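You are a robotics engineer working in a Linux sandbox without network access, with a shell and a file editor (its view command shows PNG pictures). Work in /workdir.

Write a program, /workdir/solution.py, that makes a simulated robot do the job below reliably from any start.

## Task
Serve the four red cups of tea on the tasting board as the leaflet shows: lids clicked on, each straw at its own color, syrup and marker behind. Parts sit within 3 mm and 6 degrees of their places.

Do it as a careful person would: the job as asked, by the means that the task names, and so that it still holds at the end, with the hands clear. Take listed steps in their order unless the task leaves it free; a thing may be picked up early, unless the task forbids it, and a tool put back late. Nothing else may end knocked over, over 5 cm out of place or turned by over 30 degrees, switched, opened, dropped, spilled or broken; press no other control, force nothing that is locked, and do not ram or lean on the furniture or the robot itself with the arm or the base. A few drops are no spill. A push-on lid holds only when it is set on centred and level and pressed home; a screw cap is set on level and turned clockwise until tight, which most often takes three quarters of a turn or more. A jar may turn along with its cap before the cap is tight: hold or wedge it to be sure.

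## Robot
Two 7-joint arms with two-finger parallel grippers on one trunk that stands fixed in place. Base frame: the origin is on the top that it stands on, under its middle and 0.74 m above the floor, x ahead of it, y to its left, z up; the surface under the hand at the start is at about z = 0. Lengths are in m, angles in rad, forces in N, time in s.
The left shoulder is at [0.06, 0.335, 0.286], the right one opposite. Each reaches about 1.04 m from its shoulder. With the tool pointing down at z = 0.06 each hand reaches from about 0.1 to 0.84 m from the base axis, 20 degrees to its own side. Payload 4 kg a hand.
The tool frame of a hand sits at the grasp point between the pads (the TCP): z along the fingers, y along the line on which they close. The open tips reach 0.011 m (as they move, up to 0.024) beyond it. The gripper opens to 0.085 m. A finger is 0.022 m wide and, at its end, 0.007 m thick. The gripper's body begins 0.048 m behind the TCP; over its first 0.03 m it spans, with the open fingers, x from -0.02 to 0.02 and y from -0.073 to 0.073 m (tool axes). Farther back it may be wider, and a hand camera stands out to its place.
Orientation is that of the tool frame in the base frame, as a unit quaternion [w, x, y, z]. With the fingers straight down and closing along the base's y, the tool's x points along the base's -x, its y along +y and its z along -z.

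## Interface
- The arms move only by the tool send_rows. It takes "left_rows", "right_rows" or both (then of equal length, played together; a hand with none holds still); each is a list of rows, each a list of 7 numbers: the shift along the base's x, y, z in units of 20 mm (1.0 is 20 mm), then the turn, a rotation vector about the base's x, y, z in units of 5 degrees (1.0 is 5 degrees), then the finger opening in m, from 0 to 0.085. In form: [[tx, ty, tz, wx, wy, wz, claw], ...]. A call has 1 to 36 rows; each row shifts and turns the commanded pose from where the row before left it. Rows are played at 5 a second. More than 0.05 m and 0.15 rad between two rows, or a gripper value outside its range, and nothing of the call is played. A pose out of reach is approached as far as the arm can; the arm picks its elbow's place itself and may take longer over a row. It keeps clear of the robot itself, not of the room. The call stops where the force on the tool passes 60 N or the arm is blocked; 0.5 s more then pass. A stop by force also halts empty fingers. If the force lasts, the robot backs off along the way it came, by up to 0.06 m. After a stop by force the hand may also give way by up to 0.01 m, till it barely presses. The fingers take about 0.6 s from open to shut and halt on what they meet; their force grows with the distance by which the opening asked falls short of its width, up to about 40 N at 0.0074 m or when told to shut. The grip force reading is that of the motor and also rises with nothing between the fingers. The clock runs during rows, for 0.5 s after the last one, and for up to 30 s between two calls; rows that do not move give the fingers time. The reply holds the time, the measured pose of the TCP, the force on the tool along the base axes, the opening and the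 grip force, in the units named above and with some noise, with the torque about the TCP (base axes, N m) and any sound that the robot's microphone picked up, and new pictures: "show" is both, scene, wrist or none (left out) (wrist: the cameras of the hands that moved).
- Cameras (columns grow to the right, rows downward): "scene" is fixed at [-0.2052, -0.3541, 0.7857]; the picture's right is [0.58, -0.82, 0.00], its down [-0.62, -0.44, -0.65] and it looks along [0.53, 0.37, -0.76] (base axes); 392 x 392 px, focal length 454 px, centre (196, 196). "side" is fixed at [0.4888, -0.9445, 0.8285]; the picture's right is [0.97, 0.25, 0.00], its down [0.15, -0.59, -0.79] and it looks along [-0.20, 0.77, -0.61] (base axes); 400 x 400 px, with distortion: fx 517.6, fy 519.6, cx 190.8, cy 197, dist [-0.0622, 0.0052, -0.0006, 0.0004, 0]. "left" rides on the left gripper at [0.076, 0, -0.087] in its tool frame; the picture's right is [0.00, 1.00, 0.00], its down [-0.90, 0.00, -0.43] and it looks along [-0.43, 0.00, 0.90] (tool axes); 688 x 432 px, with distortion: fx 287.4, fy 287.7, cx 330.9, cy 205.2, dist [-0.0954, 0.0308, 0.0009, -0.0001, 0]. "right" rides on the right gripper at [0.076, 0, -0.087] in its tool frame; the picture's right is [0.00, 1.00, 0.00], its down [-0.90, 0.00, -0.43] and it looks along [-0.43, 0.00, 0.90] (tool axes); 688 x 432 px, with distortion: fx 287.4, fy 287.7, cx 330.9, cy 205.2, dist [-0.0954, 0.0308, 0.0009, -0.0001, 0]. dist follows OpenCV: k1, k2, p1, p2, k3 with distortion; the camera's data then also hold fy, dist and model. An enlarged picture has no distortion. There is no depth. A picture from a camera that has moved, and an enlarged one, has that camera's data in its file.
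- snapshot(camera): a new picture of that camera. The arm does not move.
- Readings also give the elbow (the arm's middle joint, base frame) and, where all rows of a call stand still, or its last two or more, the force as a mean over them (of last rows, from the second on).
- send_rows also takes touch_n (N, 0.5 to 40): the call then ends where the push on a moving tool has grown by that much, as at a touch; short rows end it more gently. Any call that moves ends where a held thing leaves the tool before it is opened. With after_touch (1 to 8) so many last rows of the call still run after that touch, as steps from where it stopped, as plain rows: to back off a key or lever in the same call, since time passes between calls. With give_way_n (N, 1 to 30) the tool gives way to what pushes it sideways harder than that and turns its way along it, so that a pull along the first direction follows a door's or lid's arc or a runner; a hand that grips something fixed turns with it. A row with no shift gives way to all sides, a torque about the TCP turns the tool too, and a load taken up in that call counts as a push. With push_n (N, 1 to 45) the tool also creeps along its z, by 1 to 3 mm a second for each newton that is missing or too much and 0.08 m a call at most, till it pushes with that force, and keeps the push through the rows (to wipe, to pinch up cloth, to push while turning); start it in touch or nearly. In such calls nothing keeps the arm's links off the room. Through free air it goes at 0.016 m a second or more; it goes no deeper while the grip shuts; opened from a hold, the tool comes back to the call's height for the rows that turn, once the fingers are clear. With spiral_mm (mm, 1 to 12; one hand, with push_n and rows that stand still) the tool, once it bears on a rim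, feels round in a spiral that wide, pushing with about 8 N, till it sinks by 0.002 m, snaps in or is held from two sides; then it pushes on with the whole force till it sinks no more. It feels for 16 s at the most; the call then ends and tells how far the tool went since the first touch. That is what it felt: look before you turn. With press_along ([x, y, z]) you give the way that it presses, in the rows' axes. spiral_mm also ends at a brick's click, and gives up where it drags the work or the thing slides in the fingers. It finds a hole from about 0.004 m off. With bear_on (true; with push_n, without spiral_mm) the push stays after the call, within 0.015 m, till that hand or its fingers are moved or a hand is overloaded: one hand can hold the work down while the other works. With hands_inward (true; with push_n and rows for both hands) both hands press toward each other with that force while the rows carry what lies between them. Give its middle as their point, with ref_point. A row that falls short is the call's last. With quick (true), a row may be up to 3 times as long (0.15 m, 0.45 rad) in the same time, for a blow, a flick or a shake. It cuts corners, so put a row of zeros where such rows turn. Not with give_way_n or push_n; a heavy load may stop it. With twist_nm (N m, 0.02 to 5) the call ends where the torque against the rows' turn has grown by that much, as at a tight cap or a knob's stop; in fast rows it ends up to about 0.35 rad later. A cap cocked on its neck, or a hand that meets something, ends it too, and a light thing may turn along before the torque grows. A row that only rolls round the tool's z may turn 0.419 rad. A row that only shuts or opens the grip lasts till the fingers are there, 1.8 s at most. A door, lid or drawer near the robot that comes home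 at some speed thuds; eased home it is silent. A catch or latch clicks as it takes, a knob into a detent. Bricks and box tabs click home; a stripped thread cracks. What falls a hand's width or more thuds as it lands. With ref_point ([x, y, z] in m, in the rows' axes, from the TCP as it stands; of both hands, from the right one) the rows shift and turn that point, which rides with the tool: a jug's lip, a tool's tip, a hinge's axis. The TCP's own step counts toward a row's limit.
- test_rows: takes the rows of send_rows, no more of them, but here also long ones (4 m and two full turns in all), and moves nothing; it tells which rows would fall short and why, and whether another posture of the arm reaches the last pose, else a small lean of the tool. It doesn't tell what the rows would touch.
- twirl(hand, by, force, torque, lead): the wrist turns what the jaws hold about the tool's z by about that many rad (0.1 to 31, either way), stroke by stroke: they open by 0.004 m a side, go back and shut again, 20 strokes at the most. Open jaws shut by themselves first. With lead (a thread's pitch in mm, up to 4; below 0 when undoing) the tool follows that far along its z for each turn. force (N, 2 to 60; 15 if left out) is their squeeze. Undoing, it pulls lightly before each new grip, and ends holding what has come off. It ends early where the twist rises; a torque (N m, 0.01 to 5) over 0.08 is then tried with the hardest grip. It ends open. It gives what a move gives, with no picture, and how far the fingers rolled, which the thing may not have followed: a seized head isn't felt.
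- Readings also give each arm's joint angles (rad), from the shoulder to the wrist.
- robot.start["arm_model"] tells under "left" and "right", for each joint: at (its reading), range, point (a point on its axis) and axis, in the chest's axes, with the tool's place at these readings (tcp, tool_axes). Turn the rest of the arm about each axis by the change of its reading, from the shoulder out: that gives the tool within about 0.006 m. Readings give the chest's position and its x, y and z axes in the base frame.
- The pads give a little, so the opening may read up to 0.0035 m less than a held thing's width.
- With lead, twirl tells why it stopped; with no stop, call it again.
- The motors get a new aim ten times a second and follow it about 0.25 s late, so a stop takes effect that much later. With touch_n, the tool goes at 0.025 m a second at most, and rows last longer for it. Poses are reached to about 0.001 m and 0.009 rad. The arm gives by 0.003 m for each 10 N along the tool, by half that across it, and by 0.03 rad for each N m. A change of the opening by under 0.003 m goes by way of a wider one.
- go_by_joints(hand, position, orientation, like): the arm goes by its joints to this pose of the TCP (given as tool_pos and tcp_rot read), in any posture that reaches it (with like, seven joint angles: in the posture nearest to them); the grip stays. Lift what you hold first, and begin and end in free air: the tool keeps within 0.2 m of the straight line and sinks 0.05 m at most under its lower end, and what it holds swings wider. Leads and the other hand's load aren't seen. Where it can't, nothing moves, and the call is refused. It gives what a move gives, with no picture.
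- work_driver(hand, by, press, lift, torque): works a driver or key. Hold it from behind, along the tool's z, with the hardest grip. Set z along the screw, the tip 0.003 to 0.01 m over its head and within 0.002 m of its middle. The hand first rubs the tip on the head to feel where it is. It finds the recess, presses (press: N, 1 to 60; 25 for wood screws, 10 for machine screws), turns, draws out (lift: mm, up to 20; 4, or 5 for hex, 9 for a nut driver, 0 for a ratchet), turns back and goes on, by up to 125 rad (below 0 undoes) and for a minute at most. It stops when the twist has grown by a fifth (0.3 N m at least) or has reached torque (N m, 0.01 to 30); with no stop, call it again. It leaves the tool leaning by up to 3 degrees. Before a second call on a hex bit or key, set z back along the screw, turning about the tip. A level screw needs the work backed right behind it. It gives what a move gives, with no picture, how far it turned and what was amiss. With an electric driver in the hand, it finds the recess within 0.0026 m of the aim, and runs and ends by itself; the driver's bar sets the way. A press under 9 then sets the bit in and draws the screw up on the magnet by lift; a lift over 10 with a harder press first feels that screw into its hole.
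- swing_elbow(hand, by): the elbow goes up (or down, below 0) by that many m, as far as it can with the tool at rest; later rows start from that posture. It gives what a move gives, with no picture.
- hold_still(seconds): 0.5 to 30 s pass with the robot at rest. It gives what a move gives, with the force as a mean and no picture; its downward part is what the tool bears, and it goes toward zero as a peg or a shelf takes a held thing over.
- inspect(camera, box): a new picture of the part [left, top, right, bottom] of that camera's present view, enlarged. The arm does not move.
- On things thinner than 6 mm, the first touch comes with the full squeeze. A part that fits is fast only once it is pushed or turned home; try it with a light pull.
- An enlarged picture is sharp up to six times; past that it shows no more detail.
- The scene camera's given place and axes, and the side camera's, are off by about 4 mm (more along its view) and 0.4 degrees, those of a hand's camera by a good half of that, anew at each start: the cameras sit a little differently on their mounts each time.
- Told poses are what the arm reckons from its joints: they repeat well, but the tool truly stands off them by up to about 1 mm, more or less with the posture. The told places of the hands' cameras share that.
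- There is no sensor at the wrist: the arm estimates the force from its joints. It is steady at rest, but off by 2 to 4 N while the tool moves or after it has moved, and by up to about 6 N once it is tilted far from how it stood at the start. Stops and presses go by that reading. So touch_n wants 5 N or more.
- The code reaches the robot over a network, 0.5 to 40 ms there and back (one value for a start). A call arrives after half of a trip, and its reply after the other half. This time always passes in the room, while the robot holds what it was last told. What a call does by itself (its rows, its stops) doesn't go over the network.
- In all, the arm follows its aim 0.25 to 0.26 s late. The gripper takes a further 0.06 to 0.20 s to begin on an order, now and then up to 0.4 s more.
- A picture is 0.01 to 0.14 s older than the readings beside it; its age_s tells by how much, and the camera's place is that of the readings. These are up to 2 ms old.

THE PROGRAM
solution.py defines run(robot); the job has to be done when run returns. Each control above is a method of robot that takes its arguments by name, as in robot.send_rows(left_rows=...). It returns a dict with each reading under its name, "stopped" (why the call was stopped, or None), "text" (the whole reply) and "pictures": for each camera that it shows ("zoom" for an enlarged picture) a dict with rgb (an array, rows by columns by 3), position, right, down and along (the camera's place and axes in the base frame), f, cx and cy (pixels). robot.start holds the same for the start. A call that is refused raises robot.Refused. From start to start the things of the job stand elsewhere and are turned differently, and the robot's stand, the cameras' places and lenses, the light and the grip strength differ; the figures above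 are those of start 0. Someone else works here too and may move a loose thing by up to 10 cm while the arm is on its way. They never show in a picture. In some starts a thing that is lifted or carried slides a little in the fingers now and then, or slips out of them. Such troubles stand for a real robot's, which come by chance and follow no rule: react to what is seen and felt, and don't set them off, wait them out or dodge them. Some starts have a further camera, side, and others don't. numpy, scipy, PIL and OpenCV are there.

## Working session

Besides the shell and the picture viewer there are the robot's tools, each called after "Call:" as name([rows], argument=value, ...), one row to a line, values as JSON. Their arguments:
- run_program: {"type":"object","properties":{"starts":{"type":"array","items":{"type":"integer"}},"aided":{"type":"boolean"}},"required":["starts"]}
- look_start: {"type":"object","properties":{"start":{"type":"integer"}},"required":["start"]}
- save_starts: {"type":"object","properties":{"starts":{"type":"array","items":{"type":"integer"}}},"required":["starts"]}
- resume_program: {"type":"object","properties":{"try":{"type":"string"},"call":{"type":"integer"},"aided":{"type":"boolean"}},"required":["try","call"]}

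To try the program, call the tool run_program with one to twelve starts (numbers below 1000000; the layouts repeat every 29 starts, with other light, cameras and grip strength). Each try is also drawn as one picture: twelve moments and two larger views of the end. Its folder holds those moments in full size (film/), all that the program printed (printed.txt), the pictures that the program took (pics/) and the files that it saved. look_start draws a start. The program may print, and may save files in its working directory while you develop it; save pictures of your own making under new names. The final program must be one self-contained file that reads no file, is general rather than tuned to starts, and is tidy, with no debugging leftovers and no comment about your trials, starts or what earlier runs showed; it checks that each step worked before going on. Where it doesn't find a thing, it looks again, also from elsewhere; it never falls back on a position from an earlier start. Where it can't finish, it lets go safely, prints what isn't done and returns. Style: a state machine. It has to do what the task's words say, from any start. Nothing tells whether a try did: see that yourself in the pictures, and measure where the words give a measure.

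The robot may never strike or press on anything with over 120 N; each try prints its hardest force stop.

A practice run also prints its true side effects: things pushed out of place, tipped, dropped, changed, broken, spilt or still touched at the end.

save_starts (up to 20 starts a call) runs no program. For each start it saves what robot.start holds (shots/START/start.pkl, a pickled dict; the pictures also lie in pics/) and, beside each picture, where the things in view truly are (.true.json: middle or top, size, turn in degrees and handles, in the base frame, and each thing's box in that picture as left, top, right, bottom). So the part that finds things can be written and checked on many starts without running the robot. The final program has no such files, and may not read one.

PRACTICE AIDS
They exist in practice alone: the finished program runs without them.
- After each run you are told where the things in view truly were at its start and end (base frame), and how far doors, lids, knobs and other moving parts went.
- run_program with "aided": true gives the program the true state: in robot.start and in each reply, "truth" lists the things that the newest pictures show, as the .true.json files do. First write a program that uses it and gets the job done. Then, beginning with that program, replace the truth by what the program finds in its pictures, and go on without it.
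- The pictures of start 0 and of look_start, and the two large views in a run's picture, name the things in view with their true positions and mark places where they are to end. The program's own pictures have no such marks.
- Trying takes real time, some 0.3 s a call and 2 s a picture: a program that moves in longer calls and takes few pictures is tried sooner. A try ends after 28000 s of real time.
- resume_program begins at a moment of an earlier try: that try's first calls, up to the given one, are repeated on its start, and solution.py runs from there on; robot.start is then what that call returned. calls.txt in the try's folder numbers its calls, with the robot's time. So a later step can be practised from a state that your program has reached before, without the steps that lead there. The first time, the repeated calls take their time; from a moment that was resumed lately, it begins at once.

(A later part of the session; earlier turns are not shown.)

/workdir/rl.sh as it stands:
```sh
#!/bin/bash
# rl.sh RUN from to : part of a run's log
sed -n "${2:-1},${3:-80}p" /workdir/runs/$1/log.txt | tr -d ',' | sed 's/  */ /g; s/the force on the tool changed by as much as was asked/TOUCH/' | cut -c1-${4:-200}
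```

Call:
run_program(starts=[0], aided=true)

```text
start 0: the program ran to its end; ended at 2408 s after 1660 calls; force stops 0; side effects: syrup is still touched; picture: runs/014_start0/film.png
truly, at the start (base frame, m): tasting board middle [0.223, 0.005, 0.016], turned -89.0 degrees; sample cup middle [0.385, 0.218, 0.049], turned -90.0 degrees; reusable straw middle [0.395, -0.18, 0.055], turned -90.0 degrees; sample cup middle [0.385, 0.143, 0.049], turned -90.0 degrees; reusable straw middle [0.395, -0.108, 0.055], turned -90.0 degrees; sample cup middle [0.385, 0.068, 0.049], turned -90.0 degrees; reusable straw middle [0.395, -0.216, 0.055], turned -90.0 degrees; sample cup middle [0.385, -0.007, 0.049], turned -90.0 degrees; reusable straw middle [0.395, -0.144, 0.055], turned -90.0 degrees; syrup bottle middle [0.239, -0.292, 0.038], turned -80.0 degrees; order marker middle [0.395, -0.252, 0.057], turned -90.0 degrees; cup lid middle [0.138, -0.202, 0.007], turned -91.0 degrees; cup lid middle [0.057, 0.195, 0.007], turned -95.0 degrees; cup lid middle [0.336, -0.244, 0.007], turned -79.0 degrees; cup lid middle [0.217, 0.244, 0.007], turned -62.0 degrees; leaflet middle [0.558, 0.052, 0.133], turned -95.0 degrees
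truly, at the end (base frame, m): tasting board middle [0.223, 0.005, 0.016], turned -89.0 degrees; sample cup middle [0.195, 0.118, 0.043], turned 152.0 degrees; reusable straw middle [0.195, 0.118, 0.071], turned -180.0 degrees; sample cup middle [0.198, 0.044, 0.043], turned -93.0 degrees; reusable straw middle [0.198, 0.044, 0.071], turned -165.0 degrees; sample cup middle [0.199, -0.034, 0.043], turned -152.0 degrees; reusable straw middle [0.199, -0.034, 0.071], turned -180.0 degrees; sample cup middle [0.199, -0.107, 0.043], turned -30.0 degrees; reusable straw middle [0.395, -0.144, 0.055], turned -90.0 degrees; syrup bottle middle [0.224, 0.656, 0.376], turned -2.0 degrees; order marker middle [0.395, -0.252, 0.057], turned -90.0 degrees; cup lid middle [0.199, -0.034, 0.068], turned -106.0 degrees; cup lid middle [0.198, 0.044, 0.068], turned 100.0 degrees; cup lid middle [0.276, 0.069, 0.039], turned 81.0 degrees; cup lid middle [0.195, 0.118, 0.068], turned 137.0 degrees; bearing bridge middle [0.235, 0.525, 0.112], turned -90.0 degrees
aim: the left arm stopped: stopped in row 4 (left hand): the held thing left the tool; the commanded pose is now the measured one
aim: the place for the syrup bottle can't be made out
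aim: the place for the syrup bottle can't be made out
aim: the place for the syrup bottle can't be made out
aim: the place for the syrup bottle can't be made out
not done: the syrup bottle
not done: the marker
not done: the lid at pink
not done: the pink straw
calls 1660 views 515 clock 2408.1 cpu 127 setbacks 5
```

```bash
cd /workdir; cat mock.out | awk '{o=$1; for(i=4;i<=NF;i++){c=$i; sub(/^[a-z][a-z][LR]/,"",c); sub(/p.*/,"",c); if(c+0>2.2|| $i !~ /^[a-z][a-z][LR][0-9]/) o=o" "$i} print o}'; wc -l runs/014_start0/log.txt
```

```text
0
1
2
3
4
5 liR2.7p0.3 not done: the lid at blue not done: the blue straw
6
7
8
9
10
11
12 liL8.5p0.5
13
14 liR4.4
15
16
17
18 liL2.6p0.1 syL3.4p0.5
19
20
21
22 liR4.6p0.4 stR2.3p0.3 stR3.4p0.3
23
24 liL2.9p0.5
25
26
27
28
2191 runs/014_start0/log.txt
```

```bash
cd /workdir && grep -n "APPROACH\|!!\|SEARCH" runs/014_start0/log.txt | tr -d ',' | cut -c1-130 | head -40; grep -c AIM runs/014_start0/log.txt
```

```text
30:  40.8 APPROACH the cup at blue left cost 0.2 yaw 1.05 pitch 0.0 [384.5 66.8 26.7]
62:  76.1 APPROACH the cup at pink left cost 0.2 yaw 0.0 pitch 0.0 [385.2 -8.0 26.4]
93: 105.9 APPROACH the cup at yellow left cost 0.4 yaw 1.05 pitch 0.0 [385.6 141.9 24.8]
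122: 137.4 APPROACH the cup at green right cost 0.7 yaw 0.0 pitch 0.0 [385.2 217.2 24.8]
156: 179.3 APPROACH the lid at green right cost 0.1 yaw 0.79 pitch 0.0 [217.5 242.6 0.4]
203: 229.9 APPROACH the lid at yellow right cost 0.2 yaw 0.79 pitch 0.0 [58.4 192.4 0.1]
246: 285.3 APPROACH the lid at blue left cost 1.2 yaw 1.31 pitch 0.15 [140.1 -202.3 0.5]
287: 328.6 APPROACH the lid at pink left cost 1.5 yaw 3.14 pitch 0.3 [336.9 -243.9 1.0]
1937:2184.7 !! aim: the left arm stopped: stopped in row 4 (left hand): the held thing left the tool; the commanded pose is now th
1940:2185.7 SEARCH
1953:2191.6 APPROACH the yellow straw left cost 0.2 yaw 1.31 pitch 0.0 [395.1 -107.8 7.0]
1985:2226.8 APPROACH the green straw left cost 0.4 yaw 1.57 pitch 0.0 [397.7 -181.3 6.1]
2016:2261.3 APPROACH the blue straw left cost 2.4 yaw 1.57 pitch 0.3 [397.8 -217.5 6.0]
2053:2300.6 APPROACH the syrup bottle left cost 0.7 yaw 0.52 pitch 0.0 [241.4 -294.5 -2.1]
2071:2318.2 !! aim: the place for the syrup bottle can't be made out
2161:2389.6 !! aim: the place for the syrup bottle can't be made out
2171:2392.9 !! aim: the place for the syrup bottle can't be made out
2181:2395.6 !! aim: the place for the syrup bottle can't be made out
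2185:2397.0 !! not done: the syrup bottle
2186:2397.0 !! not done: the marker
2187:2397.0 !! not done: the lid at pink
2188:2397.0 !! not done: the pink straw
229
```

```bash
cd /workdir && ./rl.sh 014_start0 42 61 150; echo; ./rl.sh 014_start0 156 202 150; echo; ./rl.sh 014_start0 287 322 150
```

```text
 62.5 AIM
 62.5 fit board [11] 0.93 [197.8 4.5 31.8] d [-0.2 0.2 -0.2] lean [0.0 0.0] true [223.0 5.0 16.0] tilt 0 err [-25.2 -0.5 15.9]
 62.5 fit pcup [12] 0.58 [252.0 -32.9 56.8] d [-0.5 0.6 0.0] lean [-0.2 -0.3] true [253.0 -33.0 79.0] tilt 0 err [-1.1 -0.1 1.3]
 62.5 fit pcup [12] 0.59 [253.9 -32.5 55.8] d [1.4 1.0 -1.0] lean [-1.8 -0.6] true [253.0 -33.0 79.0] tilt 0 err [0.2 0.2 0.3]
 62.5 fit ring [13] 0.97 [198.1 -33.0 32.1] d [-0.1 -0.0 0.1] lean [0.0 0.0] 
 62.5 INSERT
 64.4 #45 l 5r [199.6 -33.9 111.1] F [-0.3 0.5 0.6] w 0.0468 9.6 el 0.59 
 65.9 #46 l 5r [199.4 -33.4 91.8] F [-0.3 0.0 0.7] w 0.0468 9.8 el 0.58 {'touch_n': 6} 
 66.8 #47 l 2r [198.8 -34.0 91.8] F [-0.4 -0.5 1.2] w 0.0468 9.5 el 0.58 
 67.8 #48 l 2r [199.7 -33.4 93.0] F [0.0 -0.6 0.6] w 0.0468 9.2 el 0.58 
 68.7 #49 l 2r [198.6 -34.1 91.4] F [0.3 0.2 0.6] w 0.0468 9.4 el 0.58 
 69.6 #50 l 2r [198.7 -34.1 91.5] F [0.2 0.4 0.4] w 0.0468 10.0 el 0.58 
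 70.5 #51 l 2r [199.2 -32.9 92.6] F [0.9 -0.8 -0.2] w 0.0468 10.2 el 0.58 
 72.9 #52 l 10r [199.0 -33.4 73.8] F [-0.2 0.8 0.5] w 0.0468 8.4 el 0.57 {'touch_n': 6} stopped in row 9 (left hand): TOUCH; the commanded pose now li
 72.9 RELEASE
 73.8 #53 l 2r [199.1 -33.4 74.0] F [0.1 0.9 0.5] w 0.0468 9.4 el 0.57 
 74.8 #54 l 1r [199.1 -33.5 74.0] F [0.2 0.6 0.8] w 0.0619 0.2 el 0.57 
 76.1 #55 l 4r [199.2 -32.8 109.1] F [0.6 -1.1 0.2] w 0.0619 0.1 el 0.59 
 76.1 fit cup [14] 0.87 [199.0 -33.0 20.6] d [0.9 -0.0 1.0] lean [-0.8 0.1] true [199.0 -33.0 43.0] tilt 0 err [-0.3 -0.0 1.1]
 76.1 CHOOSE

 179.3 APPROACH the lid at green right cost 0.1 yaw 0.79 pitch 0.0 [217.5 242.6 0.4]
 187.5 #132 r 28r [217.1 243.1 57.5] F [0.6 -2.2 0.1] w 0.0663 0.0 el 0.5 
 187.5 fit lid [33] 0.9 [218.2 243.0 0.7] d [0.7 0.4 0.3] lean [0.0 0.0] true [217.0 244.0 7.0] tilt 0 err [1.2 -1.0 0.2]
 187.5 GRASP
 188.5 #134 r 2r [218.3 242.8 57.8] F [-0.3 -1.6 0.1] w 0.0663 0.0 el 0.5 
 190.6 #135 r 8r [219.1 242.5 23.9] F [0.2 -2.2 -1.0] w 0.0663 0.0 el 0.48 {'touch_n': 6} 
 190.6 fit lid [34] 0.85 [218.3 243.0 0.3] d [0.1 -0.0 -0.5] lean [0.0 0.0] true [217.0 244.0 7.0] tilt 0 err [1.3 -1.0 -0.2]
 190.6 fit lid [34 33] 0.86 [218.3 243.0 0.4] d [-0.0 0.0 0.2] lean [0.0 0.0] true [217.0 244.0 7.0] tilt 0 err [1.3 -1.0 -0.1]
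 191.7 #137 r 2r [217.5 243.6 22.8] F [-0.6 -1.2 -1.3] w 0.0663 0.1 el 0.48 
 192.7 #138 r 2r [218.4 242.5 23.0] F [-0.3 -1.0 -1.3] w 0.0663 0.1 el 0.48 
 193.6 #139 r 1r [218.4 242.6 23.1] F [-0.5 -1.3 -1.0] w 0.0536 31.1 el 0.48 
 195.3 #140 r 6r [218.6 242.9 57.9] F [-1.0 -1.2 -1.8] w 0.0536 31.4 el 0.5 
 195.3 CARRY
 200.4 #142 r 22r [195.5 160.3 115.8] F [-0.2 -2.1 -0.2] w 0.0536 31.1 el 0.6 
 205.1 #143 r 21r [171.3 69.1 115.4] F [-0.6 -0.6 -1.3] w 0.0536 31.4 el 0.66 
 205.1 AIM
 205.1 fit board [35] 0.83 [198.9 4.2 32.0] d [-0.4 0.2 -0.0] lean [0.0 0.0] true [223.0 5.0 16.0] tilt 0 err [-24.1 -0.8 16.0]
 205.1 fit lid [36] 0.82 [171.7 68.5 93.1] d [0.6 -0.5 0.3] lean [0.1 -0.3] true [170.0 69.0 99.0] tilt 0 err [1.8 -0.5 0.6]
 205.1 fit lid [36] 0.82 [171.8 68.6 93.2] d [0.6 -0.4 0.4] lean [0.0 -0.5] true [170.0 69.0 99.0] tilt 0 err [1.8 -0.5 0.7]
 205.1 fit cup [37] 0.94 [196.5 115.9 20.6] d [-0.7 -1.0 -0.2] lean [0.2 0.5] true [196.0 117.0 43.0] tilt 0 err [0.6 -0.9 1.1]
 205.1 INSERT
 207.0 #147 r 5r [195.7 115.7 115.4] F [0.8 -1.4 -1.2] w 0.0536 31.0 el 0.64 
 208.5 #148 r 5r [195.1 116.7 95.7] F [-0.5 -2.2 -1.9] w 0.0536 31.3 el 0.63 {'touch_n': 6} 
 209.5 #149 r 2r [195.8 115.8 96.0] F [-0.9 -1.6 -1.7] w 0.0536 31.2 el 0.63 
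 210.6 #150 r 3r [195.9 117.3 96.1] F [0.1 -2.2 -2.4] w 0.0536 31.4 el 0.63 
 211.5 #151 r 2r [196.8 116.5 96.3] F [0.3 -1.7 -1.5] w 0.0536 30.9 el 0.63 
 212.5 #152 r 2r [195.6 115.8 96.2] F [-0.2 -1.4 -2.2] w 0.0536 31.1 el 0.63 
 213.4 #153 r 2r [196.5 116.7 94.9] F [0.1 -2.2 -1.9] w 0.0536 31.1 el 0.63 
 215.2 #154 r 6r [197.1 117.2 85.3] F [0.2 -1.7 0.0] w 0.0536 30.7 el 0.62 {'touch_n': 6} stopped in row 6 (right hand): TOUCH; the commanded pose now
 216.1 #155 r 2r [197.1 117.4 85.2] F [0.1 -1.7 1.1] w 0.0536 31.4 el 0.62 
 217.0 #156 r 2r [197.1 117.7 85.1] F [-0.1 -2.2 2.9] w 0.0536 30.9 el 0.62 
 217.9 #157 r 2r [197.4 118.0 84.9] F [-0.2 -2.1 6.7] w 0.0536 31.3 el 0.62 
 218.9 #158 r 2r [197.3 118.4 84.7] F [0.1 -3.1 8.6] w 0.0536 30.9 el 0.62 
 219.8 #159 r 2r [197.3 117.8 83.9] F [-0.8 -2.6 8.7] w 0.0536 31.2 el 0.62 heard: snap
 220.7 #160 r 2r [197.3 118.0 83.8] F [-0.8 -2.6 10.5] w 0.0536 31.1 el 0.62 
 221.7 #161 r 2r [197.4 118.3 83.6] F [-0.9 -2.7 12.3] w 0.0536 31.6 el 0.62 
 222.6 #162 r 2r [197.5 118.7 83.1] F [-1.6 -3.0 13.7] w 0.0536 30.6 el 0.62 
 223.5 #163 r 2r [197.2 118.7 81.7] F [-0.6 -2.2 12.4] w 0.0533 23.5 el 0.62 
 224.4 #164 r 2r [197.3 119.0 80.9] F [-1.2 -2.7 14.3] w 0.0533 23.3 el 0.62 
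 225.4 #165 r 2r [197.4 119.0 80.4] F [-0.9 -2.0 14.3] w 0.0533 23.4 el 0.62 
 226.3 #166 r 2r [197.3 119.5 79.3] F [-0.9 -2.8 15.1] w 0.0533 22.8 el 0.62 
 226.3 RELEASE
 227.2 #167 r 2r [197.2 119.2 79.4] F [-0.2 -0.7 8.4] w 0.0528 23.5 el 0.62 
 228.6 #168 r 1r [197.2 118.6 79.3] F [0.3 -1.9 -1.2] w 0.0663 0.0 el 0.62 
 229.9 #169 r 4r [196.3 117.0 109.4] F [-0.6 -0.9 -2.0] w 0.0663 0.1 el 0.63 
 229.9 fit lid [38] 0.92 [198.1 118.1 61.7] d [1.6 2.2 -0.9] lean [-0.3 -0.4] true [196.0 118.0 68.0] tilt 0 err [2.1 0.0 0.2]
 229.9 CHOOSE

 328.6 APPROACH the lid at pink left cost 1.5 yaw 3.14 pitch 0.3 [336.9 -243.9 1.0]
 334.1 #243 l 22r [334.5 -244.4 61.4] F [0.4 -0.6 0.3] w 0.066 0.1 el 0.53 
 334.1 fit lid [51] 0.85 [337.0 -243.8 1.0] d [0.1 0.1 -0.0] lean [0.0 0.0] true [336.0 -244.0 7.0] tilt 0 err [1.0 0.2 0.5]
 334.1 GRASP
 336.4 #245 l 8r [334.2 -244.6 26.6] F [-0.4 -1.5 1.2] w 0.066 0.0 el 0.51 {'touch_n': 6} 
 336.4 fit lid [52] 0.77 [337.0 -243.8 0.8] d [-0.1 -0.0 -0.2] lean [0.0 0.0] true [336.0 -244.0 7.0] tilt 0 err [1.0 0.2 0.3]
 336.4 fit lid [52 51] 0.81 [337.0 -243.8 0.8] d [0.0 0.0 0.1] lean [0.0 0.0] true [336.0 -244.0 7.0] tilt 0 err [1.0 0.2 0.3]
 337.5 #247 l 2r [333.5 -243.9 25.7] F [0.0 -1.0 1.1] w 0.066 0.1 el 0.51 
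 338.6 #248 l 2r [334.3 -243.5 24.6] F [-0.1 -1.5 0.6] w 0.066 0.1 el 0.51 
 340.1 #249 l 1r [334.3 -243.5 25.4] F [-0.4 -2.1 0.7] w 0.0533 23.5 el 0.51 
 341.9 #250 l 6r [334.6 -243.4 60.4] F [0.8 -1.2 0.3] w 0.0533 23.5 el 0.53 
 341.9 CARRY
 349.1 #252 l 33r [227.8 -58.1 121.4] F [0.5 -1.1 -0.1] w 0.0533 23.8 el 0.61 
 349.1 AIM
 349.1 fit board [53] 0.0 [197.8 4.2 32.0] d [0.0 0.0 0.0] lean [0.0 0.0] true [223.0 5.0 16.0] tilt 0 err [-25.2 -0.8 16.0]
 349.1 fit board [53] 0.04 [402.5 -198.9 32.1] d [2.5 2.0 0.1] lean [0.0 0.0] true [223.0 5.0 16.0] tilt 0 err [179.5 -203.9 16.2]
 349.1 fit board [53] 0.05 [438.3 -132.9 32.1] d [2.3 2.2 0.1] lean [0.0 0.0] true [223.0 5.0 16.0] tilt 0 err [215.3 -137.9 16.2]
 354.2 #255 l 21r [244.3 4.0 345.2] F [0.2 -1.7 -1.1] w 0.0533 24.0 el 0.59 
 354.2 fit board [54] 0.92 [197.8 4.4 32.0] d [0.0 0.2 -0.0] lean [0.0 0.0] true [223.0 5.0 16.0] tilt 0 err [-25.2 -0.6 16.0]
 354.2 CARRY
 358.2 #258 l 16r [227.7 -56.7 121.8] F [0.7 -0.3 0.5] w 0.0533 24.2 el 0.61 
 358.2 AIM
 358.2 fit board [55] 0.0 [197.8 4.4 32.0] d [0.0 0.0 0.0] lean [0.0 0.0] true [223.0 5.0 16.0] tilt 0 err [-25.2 -0.6 16.0]
 358.2 fit board [55] 0.06 [405.3 -207.5 32.2] d [2.1 -2.4 0.2] lean [0.0 0.0] true [223.0 5.0 16.0] tilt 0 err [182.3 -212.5 16.2]
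 358.2 fit board [55] 0.06 [447.7 -145.5 32.2] d [2.2 -2.3 0.2] lean [0.0 0.0] true [223.0 5.0 16.0] tilt 0 err [224.7 -150.5 16.2]
 363.3 #261 l 21r [244.5 3.3 345.2] F [0.8 -1.9 -0.5] w 0.0533 23.6 el 0.59 
 363.3 fit board [56] 0.9 [197.6 4.6 31.9] d [-0.2 0.2 -0.1] lean [0.0 0.0] true [223.0 5.0 16.0] tilt 0 err [-25.4 -0.4 15.9]
 363.3 CARRY
 367.3 #264 l 16r [227.3 -56.3 122.7] F [0.9 -0.2 0.1] w 0.0533 24.4 el 0.61 
 367.3 AIM
 367.3 fit board [57] 0.0 [197.6 4.6 32.0] d [0.0 0.0 0.0] lean [0.0 0.0] true [223.0 5.0 16.0] tilt 0 err [-25.4 -0.4 16.0]
 367.3 fit board [57] 0.05 [401.0 -204.1 32.2] d [1.0 -1.0 0.2] lean [0.0 0.0] true [223.0 5.0 16.0] tilt 0 err [178.0 -209.1 16.3]
 367.3 fit board [57] 0.08 [437.3 -137.7 32.3] d [1.4 -0.4 0.3] lean [0.0 0.0] true [223.0 5.0 16.0] tilt 0 err [214.3 -142.7 16.3]
 372.4 #267 l 21r [244.7 4.2 344.1] F [0.7 0.1 1.2] w 0.0533 23.7 el 0.59 
 372.4 fit board [58] 0.91 [197.6 4.3 31.9] d [-0.0 -0.3 -0.1] lean [0.0 0.0] true [223.0 5.0 16.0] tilt 0 err [-25.4 -0.7 15.9]
 372.4 CARRY
```

```bash
cd /workdir && ls && cat build.sh && wc -l src/*.py && cat src/a_geometry.py src/b_pictures.py
```

```text
a.png
b.png
base.py
build.sh
dv.py
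exp1.py
exp2.py
exp3.py
exp4.py
exp5.py
fixl.npy
lay.py
lg.sh
m1.py
m2.py
mock.out
mock.py
off.py
pics
pk.py
rl.sh
runs
sheet.py
shots
sol.py
solution.py
src
start0
t1.py
t2.py
t3.py
t4.py
t5.py
vis0.py
#!/bin/bash
# build.sh [extra pieces...] : joins the source pieces into solution.py
cd /workdir; cat src/[a-k]_*.py "$@" > solution.py; cat src/[a-k]_*.py > sol.py
  160 src/a_geometry.py
  133 src/b_pictures.py
  236 src/c_outlines.py
   33 src/d_kinds.py
  109 src/e_search.py
  182 src/f_arm.py
  264 src/g_scene.py
  152 src/h_planner.py
  332 src/k_job.py
   33 src/x_gather.py
   69 src/z_debug.py
 1703 total
"""Serve a round of tea: cups, lids, straws, syrup and marker go onto the tasting board.

The hand cameras survey the table and are calibrated on the board's rings.  Each part is then
fetched and fitted by the state machine at the end of this file, which looks before every
grasp and insertion and checks the result afterwards.  Lengths are in m, angles in rad.
"""
import enum
import functools
import itertools
import math
from dataclasses import dataclass, field, replace
from typing import Callable, NamedTuple

import cv2
import numpy as np
from scipy import ndimage, spatial
from scipy.spatial.transform import Rotation

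# ---------------------------------------------------------------------------------------------
# Poses and the shape of the robot
# ---------------------------------------------------------------------------------------------

UP = np.array([0.0, 0.0, 1.0])
FINGERS_DOWN = np.diag([-1.0, 1.0, -1.0])
UPPER_ARM, FOREARM, WRIST_TO_TCP = 0.4208, 0.3143, 0.3095
LINK_RADIUS = 0.05
FULLY_OPEN = 0.085
PAD_HALF_WIDTH = 0.011
CAMERA_AT = np.array([0.076, 0.0, -0.087])
MAST = (np.array([-0.01, 0.0, 0.12]), np.array([-0.18, 0.0, 0.85]), 0.025)
POST = ((np.zeros(3), np.array([0.0, 0.0, 0.07]), 0.053),
        (np.array([-0.08, 0.0, 0.11]), np.array([0.062, 0.0, 0.11]), 0.033))


def unit(vector):
    return vector / np.linalg.norm(vector, axis=-1, keepdims=True)


def level(angle):
    """The horizontal unit vector at this bearing."""
    return np.array([math.cos(angle), math.sin(angle), 0.0])


def bearing(vector):
    return math.atan2(vector[1], vector[0])


def apart(a, b):
    """Horizontal distance of two points."""
    return math.hypot(a[0] - b[0], a[1] - b[1])


def at_height(point, z):
    return np.array([point[0], point[1], z])


def turned(rotation_vector):
    return Rotation.from_rotvec(rotation_vector).as_matrix()


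def turn_between(axes_from, axes_to):
    return Rotation.from_matrix(axes_to @ axes_from.T).as_rotvec()


@dataclass(frozen=True, eq=False)
class Pose:
    """A pose of the TCP.  The camera looks toward yaw; pitch leans the wrist the same way."""
    pos: np.ndarray
    yaw: float
    pitch: float

    def axes(self):
        cy, sy = math.cos(self.yaw), math.sin(self.yaw)
        cp, sp = math.cos(self.pitch), math.sin(self.pitch)
        return np.array([[cy * cp, -sy, cy * sp],
                         [sy * cp, cy, sy * sp],
                         [-sp, 0.0, cp]]) @ FINGERS_DOWN

    @classmethod
    def nearest(cls, pos, axes):
        yaw = bearing(axes[:, 1]) - math.pi / 2
        return cls(pos, yaw, math.atan2(-axes[:, 2] @ level(yaw), -axes[2, 2]))

    def moved(self, shift):
        return replace(self, pos=self.pos + shift)

    def lifted_to(self, z):
        return replace(self, pos=at_height(self.pos, max(z, self.pos[2])))

    def carry(self, points):
        """Tool coordinates to base coordinates."""
        return self.pos + points @ self.axes.T


def tip_reach(opening):
    """How far the fingertips stand beyond the TCP; they swing on a 57 mm link."""
    return 0.05715 * math.sqrt(1 - (opening / 0.1143 - 0.0924) ** 2) - 0.0326


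def finger_boxes(opening):
    """Corner pairs, in tool coordinates, of boxes round the fingers and their links."""
    tip, half = tip_reach(opening), opening / 2
    boxes = []
    for width, thickness, back, front in ((PAD_HALF_WIDTH, 0.0075, 0.007, 0.0),
                                          (PAD_HALF_WIDTH, 0.014, 0.040, 0.007),
                                          (0.019, 0.034, 0.062, 0.039)):
        boxes.append(((-width, half, tip - back), (width, half + thickness, tip - front)))
        boxes.append(((-width, -half - thickness, tip - back), (width, -half, tip - front)))
    knuckle = 0.066 + 0.1 * opening
    boxes.append(((-0.02, -knuckle, -0.1), (0.02, knuckle, min(tip - 0.062, -0.046))))
    return np.array(boxes)


@functools.lru_cache(maxsize=None)
def hand_points(opening):
    """Points on the outside of the whole hand, with its cameras, in tool coordinates."""
    body = np.array([((-0.034, -0.034, -0.26), (0.034, 0.034, -0.1)),
                     ((-0.058, -0.018, -0.124), (-0.03, 0.018, -0.084)),
                     ((0.06, -0.018, -0.118), (0.1, 0.018, -0.084)),
                     ((0.034, -0.046, -0.176), (0.082, 0.046, -0.135))])
    points = []
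    for low, high in np.concatenate([finger_boxes(opening), body]):
        spacing = 0.007 if high[2] > -0.03 else 0.014
        ticks = [np.linspace(a, b, math.ceil((b - a) / spacing) + 1) for a, b in zip(low, high)]
        grid = np.stack(np.meshgrid(*ticks), -1).reshape(-1, 3)
        points.append(grid[(np.isclose(grid, low) | np.isclose(grid, high)).any(1)])
    return np.concatenate(points)


def distance_to_rod(points, start, end, radius):
    along = np.clip((points - start) @ (end - start) / np.sum((end - start) ** 2), 0, 1)
    return np.linalg.norm(points - start - along[:, None] * (end - start), axis=1) - radius


@dataclass
class Block:
    """An obstacle that stands on the table: a rectangle in plan, grown by a radius."""
    centre: np.ndarray
    top: float
    radius: float = 0.0
    half_size: tuple = (0.0, 0.0)
    yaw: float = 0.0

    def distance(self, points):
        c, s = math.cos(self.yaw), math.sin(self.yaw)
        dx, dy = points[:, 0] - self.centre[0], points[:, 1] - self.centre[1]
        beside = np.hypot(np.maximum(np.abs(c * dx + s * dy) - self.half_size[0], 0),
                          np.maximum(np.abs(c * dy - s * dx) - self.half_size[1], 0))
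        return np.hypot(np.maximum(beside - self.radius, 0),
                        np.maximum(points[:, 2] - self.top, 0))

    def hides(self, points, eye):
        """Points inside the block, as in one of its holes, don't show."""
        return (self.distance(points) == 0) & (points[:, 2] < self.top - 0.002)

    def could_touch(self, point, reach):
        return apart(point, self.centre) < reach + self.radius + math.hypot(*self.half_size)


# ---------------------------------------------------------------------------------------------
# Pictures
# ---------------------------------------------------------------------------------------------

PICTURE_SIZE = np.array([688, 432])
HUES = {"yellow": (42, 66), "green": (78, 135), "blue": (200, 250), "pink": (290, 349)}


@dataclass(frozen=True, eq=False)
class Lens:
    """A camera in the base frame; the columns of axes are its right, down and along."""
    origin: np.ndarray
    axes: np.ndarray
    focal: np.ndarray
    centre: np.ndarray
    distortion: np.ndarray

    @classmethod
    def of(cls, picture):
        axes = np.transpose([picture["right"], picture["down"], picture["along"]])
        return cls(np.array(picture["position"]), Rotation.from_matrix(axes).as_matrix(),
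                   np.array([picture["f"], picture.get("fy", picture["f"])]),
                   np.array([picture["cx"], picture["cy"]]) - 0.5,
                   np.array(picture.get("dist", np.zeros(5)), float))

    def corrected(self, fix):
        """Shifted by fix[:3] and turned by fix[3:], both in its own axes."""
        return replace(self, origin=self.origin + self.axes @ fix[:3],
                       axes=self.axes @ turned(fix[3:]))

    def carried(self, pos, axes):
        """A lens given in tool coordinates, for the tool at this pose."""
        return replace(self, origin=pos + axes @ self.origin, axes=axes @ self.axes)

    def project(self, points):
        seen = (points - self.origin) @ self.axes
        depth = np.maximum(seen[..., 2], 0.001)
        x, y = seen[..., 0] / depth, seen[..., 1] / depth
        k1, k2, p1, p2, k3 = self.distortion
        r2 = np.minimum(x * x + y * y, 2.6)
        gain = 1 + r2 * (k1 + r2 * (k2 + r2 * k3)) + 2 * (p1 * y + p2 * x).clip(-0.01, 0.01)
        return np.stack([x * gain + p2 * r2, y * gain + p1 * r2], -1) * self.focal + self.centre

    def rays(self, pixels):
        flat = cv2.undistortPoints((pixels - self.centre).reshape(-1, 1, 2) / self.focal,
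                                   np.eye(3), self.distortion)[:, 0]
        return np.c_[flat, np.ones(len(flat))] @ self.axes.T

    def box_round(self, points):
        """The part of the picture, in its proportions, that shows these points."""
        pixels = self.project(points)
        low, high = pixels.min(0), pixels.max(0)
        half = PICTURE_SIZE / 2 * np.clip(((high - low) / PICTURE_SIZE).max(), 1 / 6, 1)
        middle = np.clip((low + high) / 2, half, PICTURE_SIZE - half)
        return [round(value) for value in (*(middle - half), *(middle + half))]


def sample(image, pixels):
    """Bilinear samples at an array of pixels with two leading axes; zero off the picture."""
    return cv2.remap(image, pixels.astype(np.float32), None, cv2.INTER_LINEAR)


def ramp(value, low, high):
    return np.clip((value - low) / (high - low), 0, 1)


class View:
    """A picture from a hand camera, with the state of the hand that took it."""

    def __init__(self, picture, arm):
        self.arm, self.told_lens = arm, Lens.of(picture)
        self.tool_pos, self.tool_axes, self.opening = arm.pos, arm.axes, arm.width
        self.rgb = picture["rgb"].astype(np.float32)

    @property
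    def lens(self):
        return self.told_lens.corrected(self.arm.camera_fix)

    def clear(self):
        """1 where the picture shows the room, 0 on the fingers and along its border."""
        rows, columns = self.rgb.shape[:2]
        grid = np.stack(np.meshgrid(np.arange(1.5, columns, 4), np.arange(1.5, rows, 4)), -1)
        rays = self.lens.rays(grid) @ self.tool_axes
        eye = (self.lens.origin - self.tool_pos) @ self.tool_axes
        crossings = (finger_boxes(self.opening) - eye) / rays[:, None, None, :]
        hit = (crossings.min(2).max(-1) < crossings.max(2).min(-1)).any(1)
        mask = cv2.resize((~hit).reshape(grid.shape[:2]).astype(np.uint8), (columns, rows))
        return cv2.erode(mask, np.ones((7, 7)), borderValue=0).astype(np.float32)

    def hsv(self):
        """Hue in degrees, saturation and value, with the camera's colour cast taken out."""
        gains = self.arm.colour_gains
        balanced = np.minimum(self.smoothed(0.6) * gains / 255, gains.min())
        return cv2.cvtColor(balanced.astype(np.float32), cv2.COLOR_RGB2HSV)

    def grey_gains(self):
        """Channel gains that make the table and the paper in this picture neutral."""
        bright, dim = self.rgb.max(2), self.rgb.min(2)
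        grey = np.median(self.rgb[(dim > 0.72 * bright) & (dim > 80) & (bright < 245)], axis=0)
        return grey.mean() / grey

    def tint(self, low, high, saturation):
        """How well each pixel has a hue in this range and this saturation or more; 0 to 1."""
        off = np.abs((self.hsv[..., 0] - (low + high) / 2 + 180) % 360 - 180) - (high - low) / 2
        return (ramp(off, 6, 0) * ramp(self.hsv[..., 1], saturation / 2, saturation)
                * ramp(self.hsv[..., 2], 0.06, 0.12))

    def colours(self):
        """The tints of the four colours that rings and straws come in, as four channels."""
        return np.dstack([self.tint(low, high, 0.26) for low, high in HUES.values()])

    def mean_at(self, image, points, blockers=()):
        """The mean of a map of the picture at those of the points that show."""
        shown = self.shows(points, blockers)
        return shown @ sample(image, self.lens.project(points)[None])[0] / max(shown.sum(), 1)

    def smoothed(self, sigma):
        return cv2.GaussianBlur(self.rgb, (0, 0), sigma)

    def pixels_per_metre(self, point):
        return self.lens.focal[0] / max((point - self.lens.origin) @ self.lens.axes[:, 2], 0.03)

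    def shows(self, points, blockers=()):
        """Which of the points are in the picture, behind no finger and none of the blockers."""
        lens = self.lens
        shown = sample(self.clear, lens.project(points)[None])[0] > 0.99
        for body in blockers:
            shown &= ~body.hides(points, lens.origin)
        return shown
```

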